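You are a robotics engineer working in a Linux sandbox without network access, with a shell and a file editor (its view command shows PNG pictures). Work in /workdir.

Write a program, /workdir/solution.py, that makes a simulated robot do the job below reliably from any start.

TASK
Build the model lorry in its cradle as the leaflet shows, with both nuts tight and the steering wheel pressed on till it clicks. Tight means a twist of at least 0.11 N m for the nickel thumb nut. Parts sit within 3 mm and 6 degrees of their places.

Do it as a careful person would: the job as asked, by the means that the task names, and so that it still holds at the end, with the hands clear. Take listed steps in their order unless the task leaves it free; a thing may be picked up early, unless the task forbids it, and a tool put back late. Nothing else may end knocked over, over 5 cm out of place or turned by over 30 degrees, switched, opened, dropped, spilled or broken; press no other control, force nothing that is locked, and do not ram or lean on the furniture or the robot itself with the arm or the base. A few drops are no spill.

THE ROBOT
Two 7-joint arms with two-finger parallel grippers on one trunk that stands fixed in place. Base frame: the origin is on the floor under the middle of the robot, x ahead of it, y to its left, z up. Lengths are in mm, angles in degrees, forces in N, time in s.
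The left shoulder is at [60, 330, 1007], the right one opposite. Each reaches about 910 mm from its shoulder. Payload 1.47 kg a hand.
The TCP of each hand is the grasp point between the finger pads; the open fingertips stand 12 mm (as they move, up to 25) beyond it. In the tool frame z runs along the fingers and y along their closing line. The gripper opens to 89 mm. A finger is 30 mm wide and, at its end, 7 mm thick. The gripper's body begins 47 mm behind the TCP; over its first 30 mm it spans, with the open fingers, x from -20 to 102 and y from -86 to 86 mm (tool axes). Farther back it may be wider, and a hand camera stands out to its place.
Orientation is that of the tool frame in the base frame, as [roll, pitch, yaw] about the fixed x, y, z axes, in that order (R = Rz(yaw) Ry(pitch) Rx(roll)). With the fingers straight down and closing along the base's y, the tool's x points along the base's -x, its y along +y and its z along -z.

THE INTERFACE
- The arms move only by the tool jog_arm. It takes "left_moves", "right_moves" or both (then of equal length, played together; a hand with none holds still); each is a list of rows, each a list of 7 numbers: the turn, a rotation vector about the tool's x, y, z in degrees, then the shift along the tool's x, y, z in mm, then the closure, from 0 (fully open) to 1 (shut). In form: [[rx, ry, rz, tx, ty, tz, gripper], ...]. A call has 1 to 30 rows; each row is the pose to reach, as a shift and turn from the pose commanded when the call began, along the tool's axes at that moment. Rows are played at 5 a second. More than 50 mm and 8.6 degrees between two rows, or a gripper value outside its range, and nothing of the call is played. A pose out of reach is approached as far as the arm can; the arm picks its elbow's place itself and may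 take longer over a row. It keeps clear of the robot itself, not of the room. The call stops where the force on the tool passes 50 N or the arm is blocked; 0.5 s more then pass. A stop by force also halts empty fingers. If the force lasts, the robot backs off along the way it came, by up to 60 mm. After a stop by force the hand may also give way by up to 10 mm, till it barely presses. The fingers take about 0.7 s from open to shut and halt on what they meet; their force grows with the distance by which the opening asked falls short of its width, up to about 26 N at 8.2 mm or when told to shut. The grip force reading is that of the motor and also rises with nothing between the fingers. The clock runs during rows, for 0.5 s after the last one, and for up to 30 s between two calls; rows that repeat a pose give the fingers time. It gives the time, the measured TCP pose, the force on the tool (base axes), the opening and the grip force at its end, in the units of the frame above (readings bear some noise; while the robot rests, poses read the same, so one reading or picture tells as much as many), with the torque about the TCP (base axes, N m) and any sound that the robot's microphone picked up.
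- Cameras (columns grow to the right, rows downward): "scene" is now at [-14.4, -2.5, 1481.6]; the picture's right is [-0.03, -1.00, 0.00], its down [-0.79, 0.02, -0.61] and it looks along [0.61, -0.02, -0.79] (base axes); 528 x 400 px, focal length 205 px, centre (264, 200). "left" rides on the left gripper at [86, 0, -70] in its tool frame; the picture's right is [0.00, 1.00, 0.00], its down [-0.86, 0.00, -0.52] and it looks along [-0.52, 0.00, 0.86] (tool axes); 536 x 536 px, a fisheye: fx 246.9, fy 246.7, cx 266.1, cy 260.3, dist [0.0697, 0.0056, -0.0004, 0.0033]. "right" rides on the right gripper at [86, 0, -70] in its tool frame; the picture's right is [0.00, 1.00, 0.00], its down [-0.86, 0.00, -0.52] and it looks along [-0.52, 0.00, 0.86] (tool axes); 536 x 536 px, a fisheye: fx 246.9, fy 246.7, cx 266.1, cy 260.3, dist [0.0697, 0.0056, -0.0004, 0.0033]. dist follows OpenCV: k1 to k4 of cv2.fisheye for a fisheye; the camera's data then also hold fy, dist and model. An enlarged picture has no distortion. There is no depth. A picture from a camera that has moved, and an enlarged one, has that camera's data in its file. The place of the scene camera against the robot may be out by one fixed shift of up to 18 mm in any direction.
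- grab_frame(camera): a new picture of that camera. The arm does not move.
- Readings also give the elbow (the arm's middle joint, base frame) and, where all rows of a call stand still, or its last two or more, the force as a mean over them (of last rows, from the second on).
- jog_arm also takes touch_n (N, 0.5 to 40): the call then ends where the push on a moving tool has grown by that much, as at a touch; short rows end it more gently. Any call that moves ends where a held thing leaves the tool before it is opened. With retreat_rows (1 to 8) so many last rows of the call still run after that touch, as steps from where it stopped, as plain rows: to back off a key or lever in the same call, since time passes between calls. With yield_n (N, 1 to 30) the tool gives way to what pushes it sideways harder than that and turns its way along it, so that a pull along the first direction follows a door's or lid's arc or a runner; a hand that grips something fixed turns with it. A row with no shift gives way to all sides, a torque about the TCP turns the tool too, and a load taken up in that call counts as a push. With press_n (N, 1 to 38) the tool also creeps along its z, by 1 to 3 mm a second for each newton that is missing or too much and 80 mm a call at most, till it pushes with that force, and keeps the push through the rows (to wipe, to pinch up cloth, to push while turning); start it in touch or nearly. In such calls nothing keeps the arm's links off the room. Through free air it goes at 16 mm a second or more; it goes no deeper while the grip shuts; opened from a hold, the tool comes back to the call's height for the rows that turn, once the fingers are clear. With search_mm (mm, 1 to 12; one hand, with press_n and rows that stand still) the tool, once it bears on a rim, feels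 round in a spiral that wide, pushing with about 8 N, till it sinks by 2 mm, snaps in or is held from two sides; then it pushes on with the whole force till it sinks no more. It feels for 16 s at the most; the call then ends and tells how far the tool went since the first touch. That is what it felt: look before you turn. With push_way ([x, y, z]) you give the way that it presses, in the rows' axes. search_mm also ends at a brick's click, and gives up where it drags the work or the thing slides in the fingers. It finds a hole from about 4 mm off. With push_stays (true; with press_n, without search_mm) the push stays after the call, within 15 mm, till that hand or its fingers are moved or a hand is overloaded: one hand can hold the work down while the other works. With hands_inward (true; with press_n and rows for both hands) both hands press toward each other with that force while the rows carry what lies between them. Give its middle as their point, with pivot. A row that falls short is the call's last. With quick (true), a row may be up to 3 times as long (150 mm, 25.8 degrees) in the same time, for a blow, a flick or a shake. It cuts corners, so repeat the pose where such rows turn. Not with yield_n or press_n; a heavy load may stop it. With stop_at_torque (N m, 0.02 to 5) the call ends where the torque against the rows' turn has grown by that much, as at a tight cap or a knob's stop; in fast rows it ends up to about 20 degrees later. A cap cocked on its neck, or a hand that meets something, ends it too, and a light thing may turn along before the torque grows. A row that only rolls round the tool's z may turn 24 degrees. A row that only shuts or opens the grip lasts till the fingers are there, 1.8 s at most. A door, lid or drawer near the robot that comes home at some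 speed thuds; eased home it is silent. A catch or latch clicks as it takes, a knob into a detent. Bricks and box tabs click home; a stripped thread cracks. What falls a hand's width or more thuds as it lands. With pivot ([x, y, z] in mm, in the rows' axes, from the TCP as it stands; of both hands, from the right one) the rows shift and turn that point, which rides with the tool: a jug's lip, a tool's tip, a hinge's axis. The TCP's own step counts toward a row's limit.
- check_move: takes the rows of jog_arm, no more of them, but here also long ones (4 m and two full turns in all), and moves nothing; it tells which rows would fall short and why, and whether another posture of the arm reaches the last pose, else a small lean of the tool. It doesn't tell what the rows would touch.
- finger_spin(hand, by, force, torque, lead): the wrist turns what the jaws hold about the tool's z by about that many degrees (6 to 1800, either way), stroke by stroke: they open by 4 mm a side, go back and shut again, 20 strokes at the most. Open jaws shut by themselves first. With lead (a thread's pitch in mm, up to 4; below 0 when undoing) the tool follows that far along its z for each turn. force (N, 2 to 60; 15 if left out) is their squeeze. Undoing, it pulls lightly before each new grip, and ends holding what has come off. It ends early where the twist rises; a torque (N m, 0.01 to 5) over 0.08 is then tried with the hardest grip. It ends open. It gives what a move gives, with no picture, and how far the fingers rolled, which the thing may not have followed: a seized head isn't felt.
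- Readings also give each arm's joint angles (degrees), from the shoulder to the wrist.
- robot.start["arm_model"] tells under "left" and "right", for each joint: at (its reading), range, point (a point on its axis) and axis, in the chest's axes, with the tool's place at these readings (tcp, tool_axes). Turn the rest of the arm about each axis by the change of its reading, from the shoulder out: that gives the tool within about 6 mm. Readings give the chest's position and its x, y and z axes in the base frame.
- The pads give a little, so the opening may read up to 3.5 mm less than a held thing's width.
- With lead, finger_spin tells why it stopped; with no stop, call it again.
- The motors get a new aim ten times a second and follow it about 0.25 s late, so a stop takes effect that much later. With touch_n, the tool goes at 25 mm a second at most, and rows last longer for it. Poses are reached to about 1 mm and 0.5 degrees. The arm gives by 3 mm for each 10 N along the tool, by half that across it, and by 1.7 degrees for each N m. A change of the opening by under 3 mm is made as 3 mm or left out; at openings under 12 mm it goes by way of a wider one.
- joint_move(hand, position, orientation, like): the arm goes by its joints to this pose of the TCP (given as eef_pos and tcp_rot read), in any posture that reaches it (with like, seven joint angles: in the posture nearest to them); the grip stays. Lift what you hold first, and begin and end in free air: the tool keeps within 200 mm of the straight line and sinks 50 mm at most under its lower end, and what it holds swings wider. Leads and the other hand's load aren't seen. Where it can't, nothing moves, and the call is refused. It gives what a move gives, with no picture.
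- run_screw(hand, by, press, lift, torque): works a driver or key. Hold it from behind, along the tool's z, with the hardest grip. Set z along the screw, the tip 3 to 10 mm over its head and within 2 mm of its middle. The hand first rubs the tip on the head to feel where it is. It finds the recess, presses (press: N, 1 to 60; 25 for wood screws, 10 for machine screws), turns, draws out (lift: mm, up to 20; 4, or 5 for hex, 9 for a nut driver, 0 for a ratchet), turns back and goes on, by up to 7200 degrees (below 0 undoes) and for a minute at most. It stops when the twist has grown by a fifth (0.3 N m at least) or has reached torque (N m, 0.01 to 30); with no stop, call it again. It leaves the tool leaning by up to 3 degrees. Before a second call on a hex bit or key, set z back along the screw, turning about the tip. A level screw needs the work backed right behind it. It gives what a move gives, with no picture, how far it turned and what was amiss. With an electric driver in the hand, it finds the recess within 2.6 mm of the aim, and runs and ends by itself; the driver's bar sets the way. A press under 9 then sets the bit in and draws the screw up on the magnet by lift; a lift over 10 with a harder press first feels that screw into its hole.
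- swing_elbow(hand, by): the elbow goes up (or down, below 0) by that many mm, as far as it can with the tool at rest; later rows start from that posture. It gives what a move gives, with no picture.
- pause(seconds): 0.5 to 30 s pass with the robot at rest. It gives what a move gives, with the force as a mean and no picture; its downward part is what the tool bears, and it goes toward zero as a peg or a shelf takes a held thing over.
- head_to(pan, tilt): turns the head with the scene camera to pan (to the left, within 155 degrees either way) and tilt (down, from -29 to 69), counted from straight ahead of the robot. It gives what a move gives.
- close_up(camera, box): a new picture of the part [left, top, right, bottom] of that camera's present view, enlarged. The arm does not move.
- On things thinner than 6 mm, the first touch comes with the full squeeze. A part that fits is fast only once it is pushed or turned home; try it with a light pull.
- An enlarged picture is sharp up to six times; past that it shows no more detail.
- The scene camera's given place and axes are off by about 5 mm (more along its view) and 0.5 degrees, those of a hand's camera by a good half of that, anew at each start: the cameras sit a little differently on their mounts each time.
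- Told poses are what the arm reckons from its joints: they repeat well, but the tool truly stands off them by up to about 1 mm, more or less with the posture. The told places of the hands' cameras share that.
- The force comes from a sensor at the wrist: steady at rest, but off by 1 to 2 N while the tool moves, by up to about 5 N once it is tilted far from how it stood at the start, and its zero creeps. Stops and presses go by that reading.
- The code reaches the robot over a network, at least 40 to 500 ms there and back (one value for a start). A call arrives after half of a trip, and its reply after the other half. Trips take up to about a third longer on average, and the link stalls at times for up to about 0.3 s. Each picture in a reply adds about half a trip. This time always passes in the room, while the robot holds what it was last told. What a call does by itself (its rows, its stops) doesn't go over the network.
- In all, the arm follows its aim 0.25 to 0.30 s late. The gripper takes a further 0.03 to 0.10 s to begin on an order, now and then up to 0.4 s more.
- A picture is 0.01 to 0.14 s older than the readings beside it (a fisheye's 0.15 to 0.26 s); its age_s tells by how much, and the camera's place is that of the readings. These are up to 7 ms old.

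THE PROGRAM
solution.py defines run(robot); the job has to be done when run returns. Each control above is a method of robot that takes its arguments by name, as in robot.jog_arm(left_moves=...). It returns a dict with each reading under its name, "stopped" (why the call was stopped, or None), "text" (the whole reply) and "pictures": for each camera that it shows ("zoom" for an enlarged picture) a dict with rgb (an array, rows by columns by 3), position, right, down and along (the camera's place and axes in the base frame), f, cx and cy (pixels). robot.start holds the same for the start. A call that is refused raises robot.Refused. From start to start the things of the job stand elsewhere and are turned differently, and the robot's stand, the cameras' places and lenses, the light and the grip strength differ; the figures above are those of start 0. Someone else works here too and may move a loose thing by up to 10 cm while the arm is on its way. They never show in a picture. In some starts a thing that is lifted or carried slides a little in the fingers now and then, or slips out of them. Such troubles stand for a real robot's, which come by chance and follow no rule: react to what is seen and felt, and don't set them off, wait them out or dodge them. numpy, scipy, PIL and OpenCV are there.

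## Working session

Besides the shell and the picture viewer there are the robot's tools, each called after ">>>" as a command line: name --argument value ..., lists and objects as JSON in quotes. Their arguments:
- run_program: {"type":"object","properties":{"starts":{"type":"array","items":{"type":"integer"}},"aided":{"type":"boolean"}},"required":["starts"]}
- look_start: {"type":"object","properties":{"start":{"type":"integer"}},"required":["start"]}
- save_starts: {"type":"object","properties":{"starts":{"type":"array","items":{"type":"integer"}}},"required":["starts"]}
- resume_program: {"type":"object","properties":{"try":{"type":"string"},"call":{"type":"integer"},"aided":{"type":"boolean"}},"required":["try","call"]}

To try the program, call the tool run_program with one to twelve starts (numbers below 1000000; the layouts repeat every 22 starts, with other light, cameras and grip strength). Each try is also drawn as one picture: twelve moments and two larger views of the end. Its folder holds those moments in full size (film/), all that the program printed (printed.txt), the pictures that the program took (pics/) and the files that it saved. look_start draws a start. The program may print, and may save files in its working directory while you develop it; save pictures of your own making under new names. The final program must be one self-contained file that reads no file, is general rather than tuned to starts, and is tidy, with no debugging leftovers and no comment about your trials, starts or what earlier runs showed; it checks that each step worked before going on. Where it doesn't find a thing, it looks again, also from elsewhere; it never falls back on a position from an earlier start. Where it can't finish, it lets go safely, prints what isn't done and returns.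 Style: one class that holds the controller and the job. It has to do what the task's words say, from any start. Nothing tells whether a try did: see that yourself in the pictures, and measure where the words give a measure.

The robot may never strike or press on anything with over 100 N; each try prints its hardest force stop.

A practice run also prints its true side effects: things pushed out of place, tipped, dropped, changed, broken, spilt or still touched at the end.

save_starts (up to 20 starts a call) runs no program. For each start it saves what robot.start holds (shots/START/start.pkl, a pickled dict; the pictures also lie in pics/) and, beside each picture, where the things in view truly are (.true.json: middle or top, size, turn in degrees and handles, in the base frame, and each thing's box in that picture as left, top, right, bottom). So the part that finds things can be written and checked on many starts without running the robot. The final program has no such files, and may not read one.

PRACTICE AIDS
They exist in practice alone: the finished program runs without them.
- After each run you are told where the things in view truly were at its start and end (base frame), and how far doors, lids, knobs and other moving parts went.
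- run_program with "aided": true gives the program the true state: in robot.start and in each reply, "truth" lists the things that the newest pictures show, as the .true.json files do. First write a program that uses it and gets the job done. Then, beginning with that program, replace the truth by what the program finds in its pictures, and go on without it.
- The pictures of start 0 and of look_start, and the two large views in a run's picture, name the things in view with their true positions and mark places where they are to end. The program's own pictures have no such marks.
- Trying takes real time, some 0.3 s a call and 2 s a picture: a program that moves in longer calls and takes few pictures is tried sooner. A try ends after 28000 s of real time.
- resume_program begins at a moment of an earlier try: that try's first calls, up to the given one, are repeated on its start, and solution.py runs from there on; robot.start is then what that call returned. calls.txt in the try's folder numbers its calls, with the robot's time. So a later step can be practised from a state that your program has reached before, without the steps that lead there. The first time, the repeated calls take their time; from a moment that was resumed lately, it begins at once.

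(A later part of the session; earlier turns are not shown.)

```bash
cd /workdir; wc -l src/*
```

```text
  324 src/1_geo.py
  167 src/2_parts.py
  149 src/3_see.py
  164 src/4_plan.py
  181 src/5_class.py
  152 src/6_survey.py
  439 src/7_job.py
 1576 total
```

```bash
cd /workdir; cat src/1_geo.py src/2_parts.py
```

```text
import itertools
from types import SimpleNamespace

import cv2
import numpy as np
from scipy.optimize import least_squares
from scipy.spatial import ConvexHull, cKDTree
from scipy.spatial.transform import Rotation

AHEAD, LEFT, UP = np.eye(3)


# ---------------------------------------------------------------- poses and cameras

def wrap(angle, period=360.0):
    return (angle + period / 2) % period - period / 2


def pose(position=(0, 0, 0), turn=(0, 0, 0)):
    """A 4x4 pose from a position and a rotation vector in degrees."""
    T = np.eye(4)
    T[:3, :3] = Rotation.from_rotvec(turn, degrees=True).as_matrix()
    T[:3, 3] = position
    return T


def flat(x=0.0, y=0.0, z=0.0, yaw=0.0):
    return pose((x, y, z), (0, 0, yaw))


def inverse(T):
    return np.linalg.inv(T)


def moved(T, points):
    return np.asarray(points, float) @ T[:3, :3].T + T[:3, 3]


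def yaw_of(T):
    return np.degrees(np.arctan2(T[1, 0], T[0, 0]))


def turn_of(T):
    return Rotation.from_matrix(T[:3, :3]).as_rotvec(degrees=True)


def nudged(T, step):
    """T shifted by step[:3] and turned about its own origin by step[3:], in its parent's axes."""
    out = pose(turn=step[3:6]) @ T
    out[:3, 3] = T[:3, 3] + step[:3]
    return out


def project(view, points):
    """Pixels of points in a view (a picture with the 4x4 pose of its camera)."""
    x, y, z = moved(inverse(view.pose), points).T
    if view.dist is None:
        scale = 1 / np.maximum(z, 1e-3)
    else:
        radius = np.hypot(x, y) + 1e-9
        angle = np.arctan2(radius, z)
        scale = angle * np.polyval([*view.dist[::-1], 1], angle ** 2) / radius
    return np.stack([view.cx + view.fx * scale * x, view.cy + view.fy * scale * y], -1)


def on_level(view, pixels, z):
    """Where the rays through pixels of an undistorted view meet the level z."""
    u, v = np.atleast_2d(pixels).T
    rays = np.stack([(u - view.cx) / view.fx, (v - view.cy) / view.fy, np.ones_like(u)], -1) @ view.pose[:3, :3].T
    return view.pose[:3, 3] + rays * ((z - view.pose[2, 3]) / rays[:, 2])[:, None]


def seen_from(view, frame):
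    """The same view with its camera given in another frame."""
    screens = [(shape, inverse(frame) @ T) for shape, T in view.screens]
    return SimpleNamespace(**{**vars(view), "pose": inverse(frame) @ view.pose, "screens": screens})


# ---------------------------------------------------------------- shapes

def box(x0, x1, y0, y1, z0, z1):
    return np.array(list(itertools.product((x0, x1), (y0, y1), (z0, z1))), float)


def circle(x, y, z, radius, sides=24):
    angle = np.arange(sides) * 2 * np.pi / sides
    return np.stack([x + radius * np.cos(angle), y + radius * np.sin(angle), np.full(sides, float(z))], -1)


def oblong(x0, x1, y0, y1, z, corner=0.0):
    """A level rectangle, its corners cut off by the given length."""
    if not corner:
        return np.array([(x0, y0, z), (x1, y0, z), (x1, y1, z), (x0, y1, z)], float)
    c = corner
    outline = [(x0 + c, y0), (x1 - c, y0), (x1, y0 + c), (x1, y1 - c), (x1 - c, y1), (x0 + c, y1), (x0, y1 - c), (x0, y0 + c)]
    return np.array([(x, y, z) for x, y in outline], float)


def turned(x, y, *rings):
    """A round, upright solid through rings of (height, radius)."""
    return np.vstack([circle(x, y, z, radius) for z, radius in rings])


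def axes(points, order):
    """Points that were drawn in the axes `order` (for instance 'xzy'), put into x, y, z."""
    return points[:, [order.index(name) for name in "xyz"]]


def mirrored(solids, *names):
    for name in names:
        solids = solids + [s * [-1 if axis == name else 1 for axis in "xyz"] for s in solids]
    return solids


def planes_of(solid):
    equations = ConvexHull(solid).equations
    return equations[np.unique(equations.round(4), axis=0, return_index=True)[1]]


def skin_of(solid, faces, spacing=3.5):
    """Points of a lattice that lie just inside the surface of a convex solid."""
    ticks = [np.linspace(low, high, int((high - low) / spacing) + 2) for low, high in zip(solid.min(0), solid.max(0))]
    points = np.stack(np.meshgrid(*ticks), -1).reshape(-1, 3)
    height = (points @ faces[:, :3].T + faces[:, 3]).max(1)
    return points[(height < 0.05) & (height > -2)]


def make_shape(solids, marks=(), holes=(), spacing=1.0):
    """Sample the edges of convex solids, and of marks and holes given as (outline, face normal)."""
    lines, first = [], 0
    for solid in solids:
        hull = ConvexHull(solid)
        for face, neighbours in enumerate(hull.neighbors):
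            for corner, other in enumerate(neighbours):
                a, b = hull.equations[face, :3], hull.equations[other, :3]
                if other > face and a @ b < 0.9999:
                    lines.append((*(np.delete(hull.simplices[face], corner) + first), a, b, 0.6 * (a @ b < 0.9)))
        first += len(solid)
    for number, (outline, normal) in enumerate([*marks, *holes]):
        for i in range(len(outline)):
            j = (i + 1) % len(outline)
            inward = outline.mean(0) - (outline[i] + outline[j]) / 2
            if number < len(marks):
                lines.append((first + i, first + j, normal, normal, 1.0))
            else:
                lines.append((first + i, first + j, normal, inward / np.linalg.norm(inward), 0.3))
        first += len(outline)
    corners = np.vstack([*solids, *(outline for outline, _ in [*marks, *holes])])
    i, j, side_a, side_b, crease = (np.array(column) for column in zip(*lines))
    length = np.linalg.norm(corners[j] - corners[i], axis=1)
    count = np.ceil(length / spacing).astype(int)
    line = np.repeat(np.arange(len(lines)), count)
    share = np.concatenate([(np.arange(n) + 0.5) / n for n in count])[:, None]
    points = corners[i[line]] * (1 - share) + corners[j[line]] * share
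    planes = [planes_of(solid) for solid in solids]
    keep = np.ones(len(points), bool)
    for near, far in ((side_a, side_b), (side_b, side_a)):
        across = near[line] - far[line] * (near[line] * far[line]).sum(1, keepdims=True)
        beyond = points + 0.2 * across / (np.linalg.norm(across, axis=1, keepdims=True) + 1e-9) - 0.05 * far[line]
        for faces in planes:
            keep &= ~((beyond @ faces[:, :3].T + faces[:, 3] < 0).all(1) & (i[line] < sum(map(len, solids))))
    line = line[keep]
    return SimpleNamespace(
        solids=solids, planes=planes, corners=np.vstack(solids), points=points[keep],
        along=(corners[j] - corners[i])[line] / length[line, None], side_a=side_a[line], side_b=side_b[line],
        crease=crease[line], span=(length / count / spacing)[line],
        cloud=np.vstack([points[keep], *map(skin_of, solids, planes)]))


def merged(members):
    """One shape from several, given as (shape, pose)."""
    solids = [moved(T, solid) for shape, T in members for solid in shape.solids]
    whole = SimpleNamespace(solids=solids, corners=np.vstack(solids),
                            planes=[faces @ inverse(T) for shape, T in members for faces in shape.planes],
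                            points=np.vstack([moved(T, shape.points) for shape, T in members]))
    for name in ("along", "side_a", "side_b"):
        setattr(whole, name, np.vstack([getattr(shape, name) @ T[:3, :3].T for shape, T in members]))
    for name in ("crease", "span"):
        setattr(whole, name, np.concatenate([getattr(shape, name) for shape, _ in members]))
    return whole


def hidden(points, eye, screens):
    """Which points are hidden from the eye by the screens, given as (shape, pose)."""
    out = np.zeros(len(points), bool)
    for shape, T in screens:
        local, origin = moved(inverse(T), points), moved(inverse(T), eye)
        rays = origin - local
        rays /= np.linalg.norm(rays, axis=1, keepdims=True)
        for solid, faces in zip(shape.solids, shape.planes):
            middle = solid.mean(0)
            near = np.flatnonzero(~out & (np.linalg.norm(np.cross(middle - local, rays), axis=1)
                                          < np.linalg.norm(solid - middle, axis=1).max()))
            height = local[near] @ faces[:, :3].T + faces[:, 3] + 0.05
            slope = rays[near] @ faces[:, :3].T
            reach = -height / np.where(np.abs(slope) < 1e-9, 1e-9, slope)
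            enter = np.where(slope <= -1e-9, reach, 0).max(1, initial=0.3)
            out[near] = enter < np.where(slope > -1e-9, reach, 1e9).min(1, initial=1e9)
    return out


# ---------------------------------------------------------------- fitting shapes to pictures

def visible_edges(shape, T, view, screens=(), most=900):
    """The edge samples of a shape that a view shows: points, pixels, normals (pixels per mm), weights."""
    eye = view.pose[:3, 3]
    towards = moved(inverse(T), eye) - shape.points
    front_a, front_b = (shape.side_a * towards).sum(1) > 0, (shape.side_b * towards).sum(1) > 0
    weight = np.where(front_a != front_b, 1.0, front_a * shape.crease) * shape.span
    index = np.flatnonzero(weight > 0)
    points = moved(T, shape.points[index])
    pixels = project(view, points)
    inside = ((pixels > 3) & (pixels < np.array(view.rgb.shape[1::-1]) - 4)).all(1)
    index, points, pixels = index[inside], points[inside], pixels[inside]
    keep = np.flatnonzero(~hidden(points, eye, [(shape, T), *screens, *view.screens]))
    keep = keep[np.linspace(0, len(keep) - 1, min(len(keep), most)).astype(int)]
    index, points, pixels = index[keep], points[keep], pixels[keep]
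    across = np.cross(shape.along[index] @ T[:3, :3].T, points - eye)
    length = np.linalg.norm(across, axis=1) + 1e-9
    across /= length[:, None]
    tangent = project(view, points + 0.01 * shape.along[index] @ T[:3, :3].T) - pixels
    tangent /= np.linalg.norm(tangent, axis=1, keepdims=True) + 1e-12
    normal = tangent[:, ::-1] * [1, -1]
    normal *= ((project(view, points + 0.01 * across) - pixels) * normal).sum(1, keepdims=True) * 100
    weight = weight[index] * length / np.linalg.norm(points - eye, axis=1)
    return SimpleNamespace(points=points, pixels=pixels, across=across, normal=normal, weight=weight, index=index)


def edge_strength(view, edges, offsets):
    """Colour contrast (0 to 1) across each edge sample at the given offsets in mm."""
    if not len(edges.points):
        return np.zeros((0, len(offsets)), np.float32)
    pitch = (offsets[1] - offsets[0]) * np.median(np.linalg.norm(edges.normal, axis=1))
    blur = max(0.8, 0.7 * pitch)
    image = cv2.GaussianBlur(view.rgb.astype(np.float32), (0, 0), blur)
    unit = edges.normal / (np.linalg.norm(edges.normal, axis=1, keepdims=True) + 1e-9)
    spots = edges.pixels[:, None] + offsets[:, None] * edges.normal[:, None]

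    def sample(shift):
        maps = [(spots + (shift * unit + side * unit[:, ::-1] * [1, -1])[:, None]).astype(np.float32)
                for side in (-2 * blur, 0, 2 * blur)]
        return sum(cv2.remap(image, m, None, cv2.INTER_LINEAR, borderMode=cv2.BORDER_REPLICATE) for m in maps) / 3

    ahead, behind = sample(blur), sample(-blur)
    step, level = ahead - behind, (ahead + behind) / 2 + 12
    brightness = level.mean(2, keepdims=True)
    shade = step.mean(2, keepdims=True) / brightness
    tint = (step - shade * level) / brightness
    contrast = shade[..., 0] ** 2 + 3 * (tint ** 2).sum(2)
    return np.sqrt(contrast)


def edge_rows(shape, T, views, screens, offsets, most=900):
    """Contrast profiles of all visible samples, their weights and how they move with the pose."""
    found = [visible_edges(shape, T, view, screens, most) for view in views]
    contrast = np.vstack([edge_strength(view, edges, offsets) for view, edges in zip(views, found)])
    across = np.vstack([edges.across for edges in found])
    lever = np.vstack([edges.points for edges in found]) - T[:3, 3]
    slopes = np.hstack([across, np.radians(np.cross(lever, across))])
    return contrast, np.concatenate([edges.weight for edges in found]), slopes, found


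def saturated(contrast):
    return contrast ** 2 / (contrast ** 2 + 0.1 ** 2)


def search(shape, T, views, reach, screens=(), pitch=0.5):
    """The best pose on a grid round T; reach gives the half range of each of the six freedoms."""
    radius = np.linalg.norm(shape.corners - shape.corners.mean(0), axis=1).max()
    unit = np.repeat([1.0, np.radians(radius)], 3)
    counts = np.round(np.asarray(reach) * unit / pitch).astype(int)
    grid = np.array(list(itertools.product(*(range(-n, n + 1) for n in counts)))) * pitch / unit
    half = int(np.linalg.norm(counts[:3]) + counts[3:].sum()) + 3
    contrast, weight, slopes, _ = edge_rows(shape, T, views, screens, np.arange(-half, half + 1) * pitch, 400)
    if len(weight) < 8:
        return T, 0.0
    gain = saturated(contrast)
    gain = (gain - 0.7 * cv2.blur(gain, (7, 1))) * weight[:, None] / weight.sum()
    rows = (np.arange(len(weight)) * gain.shape[1])[:, None]
    scores = np.concatenate([
        gain.ravel()[rows + np.clip(np.rint(slopes @ part.T / pitch).astype(int) + half, 0, 2 * half)].sum(0)
        for part in np.array_split(grid, len(grid) // 2000 + 1)])
    return nudged(T, grid[scores.argmax()]), scores.max()


def peaks_of(contrast, offsets):
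    """Sub-sample places of the profiles' maxima and their worth (0 where there is no maximum)."""
    left, middle, right = contrast[:, :-2], contrast[:, 1:-1], contrast[:, 2:]
    top = (middle > left) & (middle >= right)
    shift = np.where(top, (left - right) / np.minimum(2 * (left - 2 * middle + right), -1e-9), 0)
    return offsets[1:-1] + shift * (offsets[1] - offsets[0]), top * saturated(middle)


def nearest_peaks(places, worth, expected, width):
    merit = worth * np.exp(-0.5 * ((places - expected[:, None]) / width) ** 2)
    best = merit.argmax(1)
    rows = np.arange(len(best))
    return places[rows, best], merit[rows, best]


def refine(shape, T, views, freedom, screens=(), grain=0.12):
    """Settle T on the picture's edges; freedom is how far each of the six may be off. Gives pose and score."""
    freedom, offsets = np.asarray(freedom, float), np.arange(-16, 17) * grain
    total, score = np.zeros(6), 0.0
    for widths in ((6, 5, 4, 3), (3, 2.5, 2, 2, 2)):
        contrast, weight, slopes, _ = edge_rows(shape, T, views, screens, offsets)
        if len(weight) < 8:
            return T, 0.0
        places, worth = peaks_of(contrast, offsets)
        step = np.zeros(6)
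        for width in np.repeat(widths, 2):
            target, merit = nearest_peaks(places, worth, slopes @ step, width * grain)
            trust = weight * merit / (6 * grain) ** 2
            stiff = 1 / (freedom + 1e-6) ** 2
            step = np.linalg.solve(slopes.T * trust @ slopes + np.diag(stiff), slopes.T @ (trust * target) - stiff * total)
        T, total, score = nudged(T, step), total + step, np.average(merit, weights=weight)
    return T, score


def apparent_gap(shape, one, other, view):
    """How far apart, in mm, the edges of a shape appear in a view at two poses."""
    edges = visible_edges(shape, one, view)
    shifts = ((moved(other @ inverse(one), edges.points) - edges.points) * edges.across).sum(1)
    return np.sqrt((edges.weight * shifts ** 2).sum() / (edges.weight.sum() + 1e-9))


# ---------------------------------------------------------------- the kit
# Each thing has its origin in the middle of its underside; x points to the lorry's front.

AXLES = (68, -26, -69)
STUDS = (-22, -74)
PITCH = 12.7
THREAD = 0.8


def pin(x, y, z, height, radius=2.0):
    return turned(x, y, (z, radius), (z + height - 2.2, radius), (z + height, radius - 1))


def side_holes(places, half_width):
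    return [(axes(circle(x, z, side * half_width, 2, 12), "xzy"), side * LEFT) for x, z in places for side in (-1, 1)]


def gabled(length, width, eaves, ridge_width, ridge):
    return [np.vstack([box(-length, length, -width, width, 0, eaves),
                       oblong(-length, length, -ridge_width, ridge_width, ridge)])]


def cradle_shape():
    base = np.vstack([oblong(-108, 108, -52, 52, 0, 2.5), oblong(-108, 108, -52, 52, 7.5, 2.5),
                      oblong(-105.6, 105.6, -49.6, 49.6, 10, 1.6)])
    chocks = mirrored([np.vstack([oblong(11, 20, 25, 44, 10), oblong(15, 20, 25, 44, 16)])], "x", "y")
    solids = [base, *mirrored([box(108, 123, -9, 9, 0, 4)], "x"), *(s + x * AHEAD for s in chocks for x in AXLES)]
    return make_shape(solids, marks=[(oblong(0, 44, 37, 49, 10), UP)], spacing=1.5)


def holder_shape():
    blocks = [box(-16, 16, y - 4.6, y + 4.6, 4, 11.7) for y in (-54, -18, 18, 54)]
    return make_shape([box(-54.2, 54.2, -71.8, 71.8, 0, 4), *blocks], spacing=1.5)


def wheel_set_shape():
    wheel = [turned(0, 0, (26, 16.5), (28.3, 18.85), (34.7, 18.85), (37, 16.5)), turned(0, 0, (23, 4), (26, 4))]
    solids = [*mirrored(wheel, "z"), turned(0, 0, (-23, 2), (23, 2))]
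    return make_shape([axes(solid, "xzy") + 19 * UP for solid in solids])


def chassis_shape():
    solids = [box(-101, 101, -22, 22, 9, 23), turned(38, 0, (23, 3.5), (45, 3.5)), pin(38, 0, 45, 9),
              *(pin(x, 0, 23, 19, 2.5) for x in STUDS), pin(60, 0, 23, 9), pin(80, 0, 23, 9),
              *mirrored([pin(19, 9, 23, 9), pin(95, 10, 23, 9)], "y")]
    holes = [(circle(PITCH * i, PITCH * j, 23, 2, 12), UP)
             for i in range(-7, 8) for j in (-1, 0, 1) if j or i not in (-6, -2, 3, 5, 6)]
    return make_shape(solids, holes=holes + side_holes([(PITCH * i, 15.3) for i in range(-7, 8)], 22))


def bed_shape():
    post = [box(47.7, 55, 21.7, 29, 10, 26)]
    for inset in (0, 5):
        post += [box(43.1, 47.7, 28.5 - inset, 28.8 - inset, 10, 26), box(54.5 - inset, 54.8 - inset, 17.1, 21.7, 10, 26)]
    holes = [(circle(PITCH * i, PITCH * j, 10, 2, 12), UP) for i in range(-3, 4) for j in (-1, 1)]
    holes += [(circle(x, 0, 10, 2.7, 12), UP) for x in (-26, 26)]
    return make_shape([box(-55, 55, -29, 29, 8.5, 10), *mirrored(post, "x", "y")], holes=holes)


def nut_shape():
    holes = [(circle(0, 0, 10, 2.85, 16), UP), (circle(0, 0, 0, 2.85, 16), -UP)]
    return make_shape([turned(0, 0, (0, 9.7), (10, 9.7))], holes=holes, spacing=0.5)


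def board_shape(length, columns):
    plate = axes(np.vstack([oblong(-length, length, 0, 28, y, 1) for y in (-0.9, 0.9)]), "xzy")
    places = [(PITCH * i, 14 + PITCH * j) for i in range(-columns, columns + 1) for j in (-0.5, 0.5)]
    return make_shape([plate], holes=side_holes(places, 0.9), spacing=0.7)


def seat_shape():
    cushion = np.vstack([oblong(-6, 6, -16, 16, z, 2) for z in (0, 12.7)])
    back = np.vstack([oblong(-6, -2, -16, 16, 12.7, 1), oblong(-6, -2, -16, 16, 26, 1), oblong(-5, -3, -15, 15, 27)])
    holes = [(circle(0, y, z, 2.3, 16), normal) for y in (-9, 9) for z, normal in ((12.7, UP), (0, -UP))]
    return make_shape([cushion, back], holes=holes, spacing=0.6)


def bonnet_shape():
    slits = [(axes(oblong(x - 0.63, x + 0.63, 7.8, 19.9, 16 * side), "xzy"), side * LEFT)
             for x in range(-12, 13, 4) for side in (-1, 1)]
    return make_shape(gabled(19, 16, 23.7, 8, 31), marks=slits, spacing=0.8)


def radiator_shape():
    slits = [(axes(oblong(y - 0.83, y + 0.83, 3.9, 25.9, 5 * side), "yzx"), side * AHEAD)
             for y in np.arange(-13.5, 14, 3) for side in (-1, 1)]
    return make_shape([*gabled(5, 18, 27.9, 9, 35), turned(0, 0, (35, 2.6), (38.2, 2.6))], marks=slits, spacing=0.8)


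def steering_wheel_shape():
    solids = [turned(0, 0, (6.7, 9.5), (8.1, 9.5), (9, 8.75)), turned(0, 0, (0, 4.2), (6.7, 4.2))]
    return make_shape(solids, holes=[(circle(0, 0, 9, 7.4), UP), (circle(0, 0, 9, 2.5, 16), UP)], spacing=0.5)


def cab_shape():
    side = [box(-20, 20, 22.7, 24, 0, 32.2), box(-20, 20, 22.7, 24, 53, 58), *mirrored([box(15, 20, 22.7, 24, 32.2, 53)], "x")]
    end = [box(18.7, 20, -22.7, 22.7, 6, 39), box(18.7, 20, -22.7, 22.7, 53, 58), *mirrored([box(18.7, 20, 18, 22.7, 39, 53)], "y")]
    return make_shape(mirrored(side, "y") + mirrored(end, "x"), holes=side_holes([(PITCH * i, 16.3) for i in (-1, 0, 1)], 24))


def roof_shape():
    lid = np.vstack([*(oblong(-22, 22, -26, 26, z, 2.1) for z in (7.85, 12.15)),
                     *(oblong(-20.2, 20.2, -24.2, 24.2, z, 0.8) for z in (6, 14))])
    plug = np.vstack([box(-18.3, 18.3, -22.3, 22.3, 3, 6), oblong(-16.5, 16.5, -20.5, 20.5, 0)])
    return make_shape([lid, plug], spacing=0.8)


def turns(axis, angles, height=0.0):
    """Poses that turn a thing about an axis through the point at that height over its origin."""
    return np.array([flat(z=height) @ pose(turn=angle * axis) @ flat(z=-height) for angle in angles])


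def combined(first, second):
    return (first[:, None] @ second).reshape(-1, 4, 4)


def make_kind(name, shape, colour, count=1, alike=(0,), widths=()):
    """alike: the turns about z that leave it as it was; widths: (yaw of the closing line, width) of its holds."""
    return SimpleNamespace(name=name, shape=shape, colour=colour, count=count, alike=turns(UP, alike),
                           period=360 / len(alike), widths=widths, holds=None, size=np.linalg.norm(np.ptp(shape.corners, axis=0)),
                           middle=np.array([0, 0, np.mean([shape.solids[0][:, 2].min(), shape.solids[0][:, 2].max()])]))


HALF_TURN, ANY_TURN = (0, 180), range(0, 360, 15)
CRADLE = make_kind("cradle", cradle_shape(), "wood")
HOLDER = make_kind("board holder", holder_shape(), "wood", alike=HALF_TURN)
WHEEL_SET = make_kind("wheel set", wheel_set_shape(), "black", 3, HALF_TURN, [(0, 4)])
CHASSIS = make_kind("chassis", chassis_shape(), "purple", widths=[(90, 44)])
BED = make_kind("load bed", bed_shape(), "cream", 1, HALF_TURN, [(90, 58)])
NUT = make_kind("nut", nut_shape(), "nickel", 2, ANY_TURN, [(90, 19.4)])
END_BOARD = make_kind("end board", board_shape(20.7, 1), "purple", 2, HALF_TURN, [(90, 1.8), (0, 41.4)])
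SIDE_BOARD = make_kind("side board", board_shape(46.6, 3), "purple", 2, HALF_TURN, [(90, 1.8)])
SEAT = make_kind("seat", seat_shape(), "red", widths=[(90, 32), (0, 12)])
BONNET = make_kind("bonnet", bonnet_shape(), "teal", 1, HALF_TURN, [(90, 32), (0, 38)])
RADIATOR = make_kind("radiator", radiator_shape(), "brass", 1, HALF_TURN, [(90, 36), (0, 10)])
STEERING_WHEEL = make_kind("steering wheel", steering_wheel_shape(), "black", 1, ANY_TURN, [(90, 19)])
CAB = make_kind("cab", cab_shape(), "cream", 1, HALF_TURN, [(90, 48), (0, 40)])
ROOF = make_kind("roof", roof_shape(), "teal", 1, HALF_TURN, [(90, 52), (0, 44)])
WHEEL_SET.alike = combined(WHEEL_SET.alike, turns(LEFT, (0, -15, 15, -30, 30), 19))
LOOSE = (HOLDER, WHEEL_SET, CHASSIS, BED, NUT, SEAT, BONNET, RADIATOR, STEERING_WHEEL, CAB, ROOF)
BOARDS = (END_BOARD, SIDE_BOARD)
BOARDS_IN_HOLDER = ((SIDE_BOARD, -54), (SIDE_BOARD, -18), (END_BOARD, 18), (END_BOARD, 54))


def make_step(kind, guides, seats, entry, rest=0.0):
    """seats: its places in the first guide's frame; entry, rest: how far above them it engages, and stands till fastened."""
    return SimpleNamespace(kind=kind, guides=guides, seats=seats, entry=entry, rest=rest)


FRONT = (CHASSIS, SEAT, BONNET, RADIATOR, STEERING_WHEEL)
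LEAFLET = (
    make_step(WHEEL_SET, (CRADLE,), [flat(x, 0, 10) for x in AXLES], 7),
    make_step(CHASSIS, (CRADLE, WHEEL_SET), [flat(0, 0, 22)], 10),
    make_step(BED, FRONT, [flat(-48, 0, 23)], 19),
    make_step(NUT, (BED,), [flat(x, 0, 10) for x in (-26, 26)], 10, rest=5.3),
    make_step(END_BOARD, (BED,), [flat(x, 0, 10, 90) for x in (-52.15, 52.15)], 16),
    make_step(SIDE_BOARD, (BED,), [flat(0, y, 10) for y in (-26.2, 26.2)], 16),
    make_step(SEAT, FRONT, [flat(19, 0, 23)], 9),
    make_step(BONNET, FRONT, [flat(70, 0, 23)], 9),
    make_step(RADIATOR, FRONT, [flat(95, 0, 23)], 31),
    make_step(STEERING_WHEEL, FRONT, [flat(38, 0, 45)], 9, rest=2),
    make_step(CAB, FRONT, [flat(29.9, 0, 17)], 31),
    make_step(ROOF, (CAB,), [flat(0, 0, 52)], 6),
)
RANK = {step.kind.name: number for number, step in enumerate(LEAFLET)}
```

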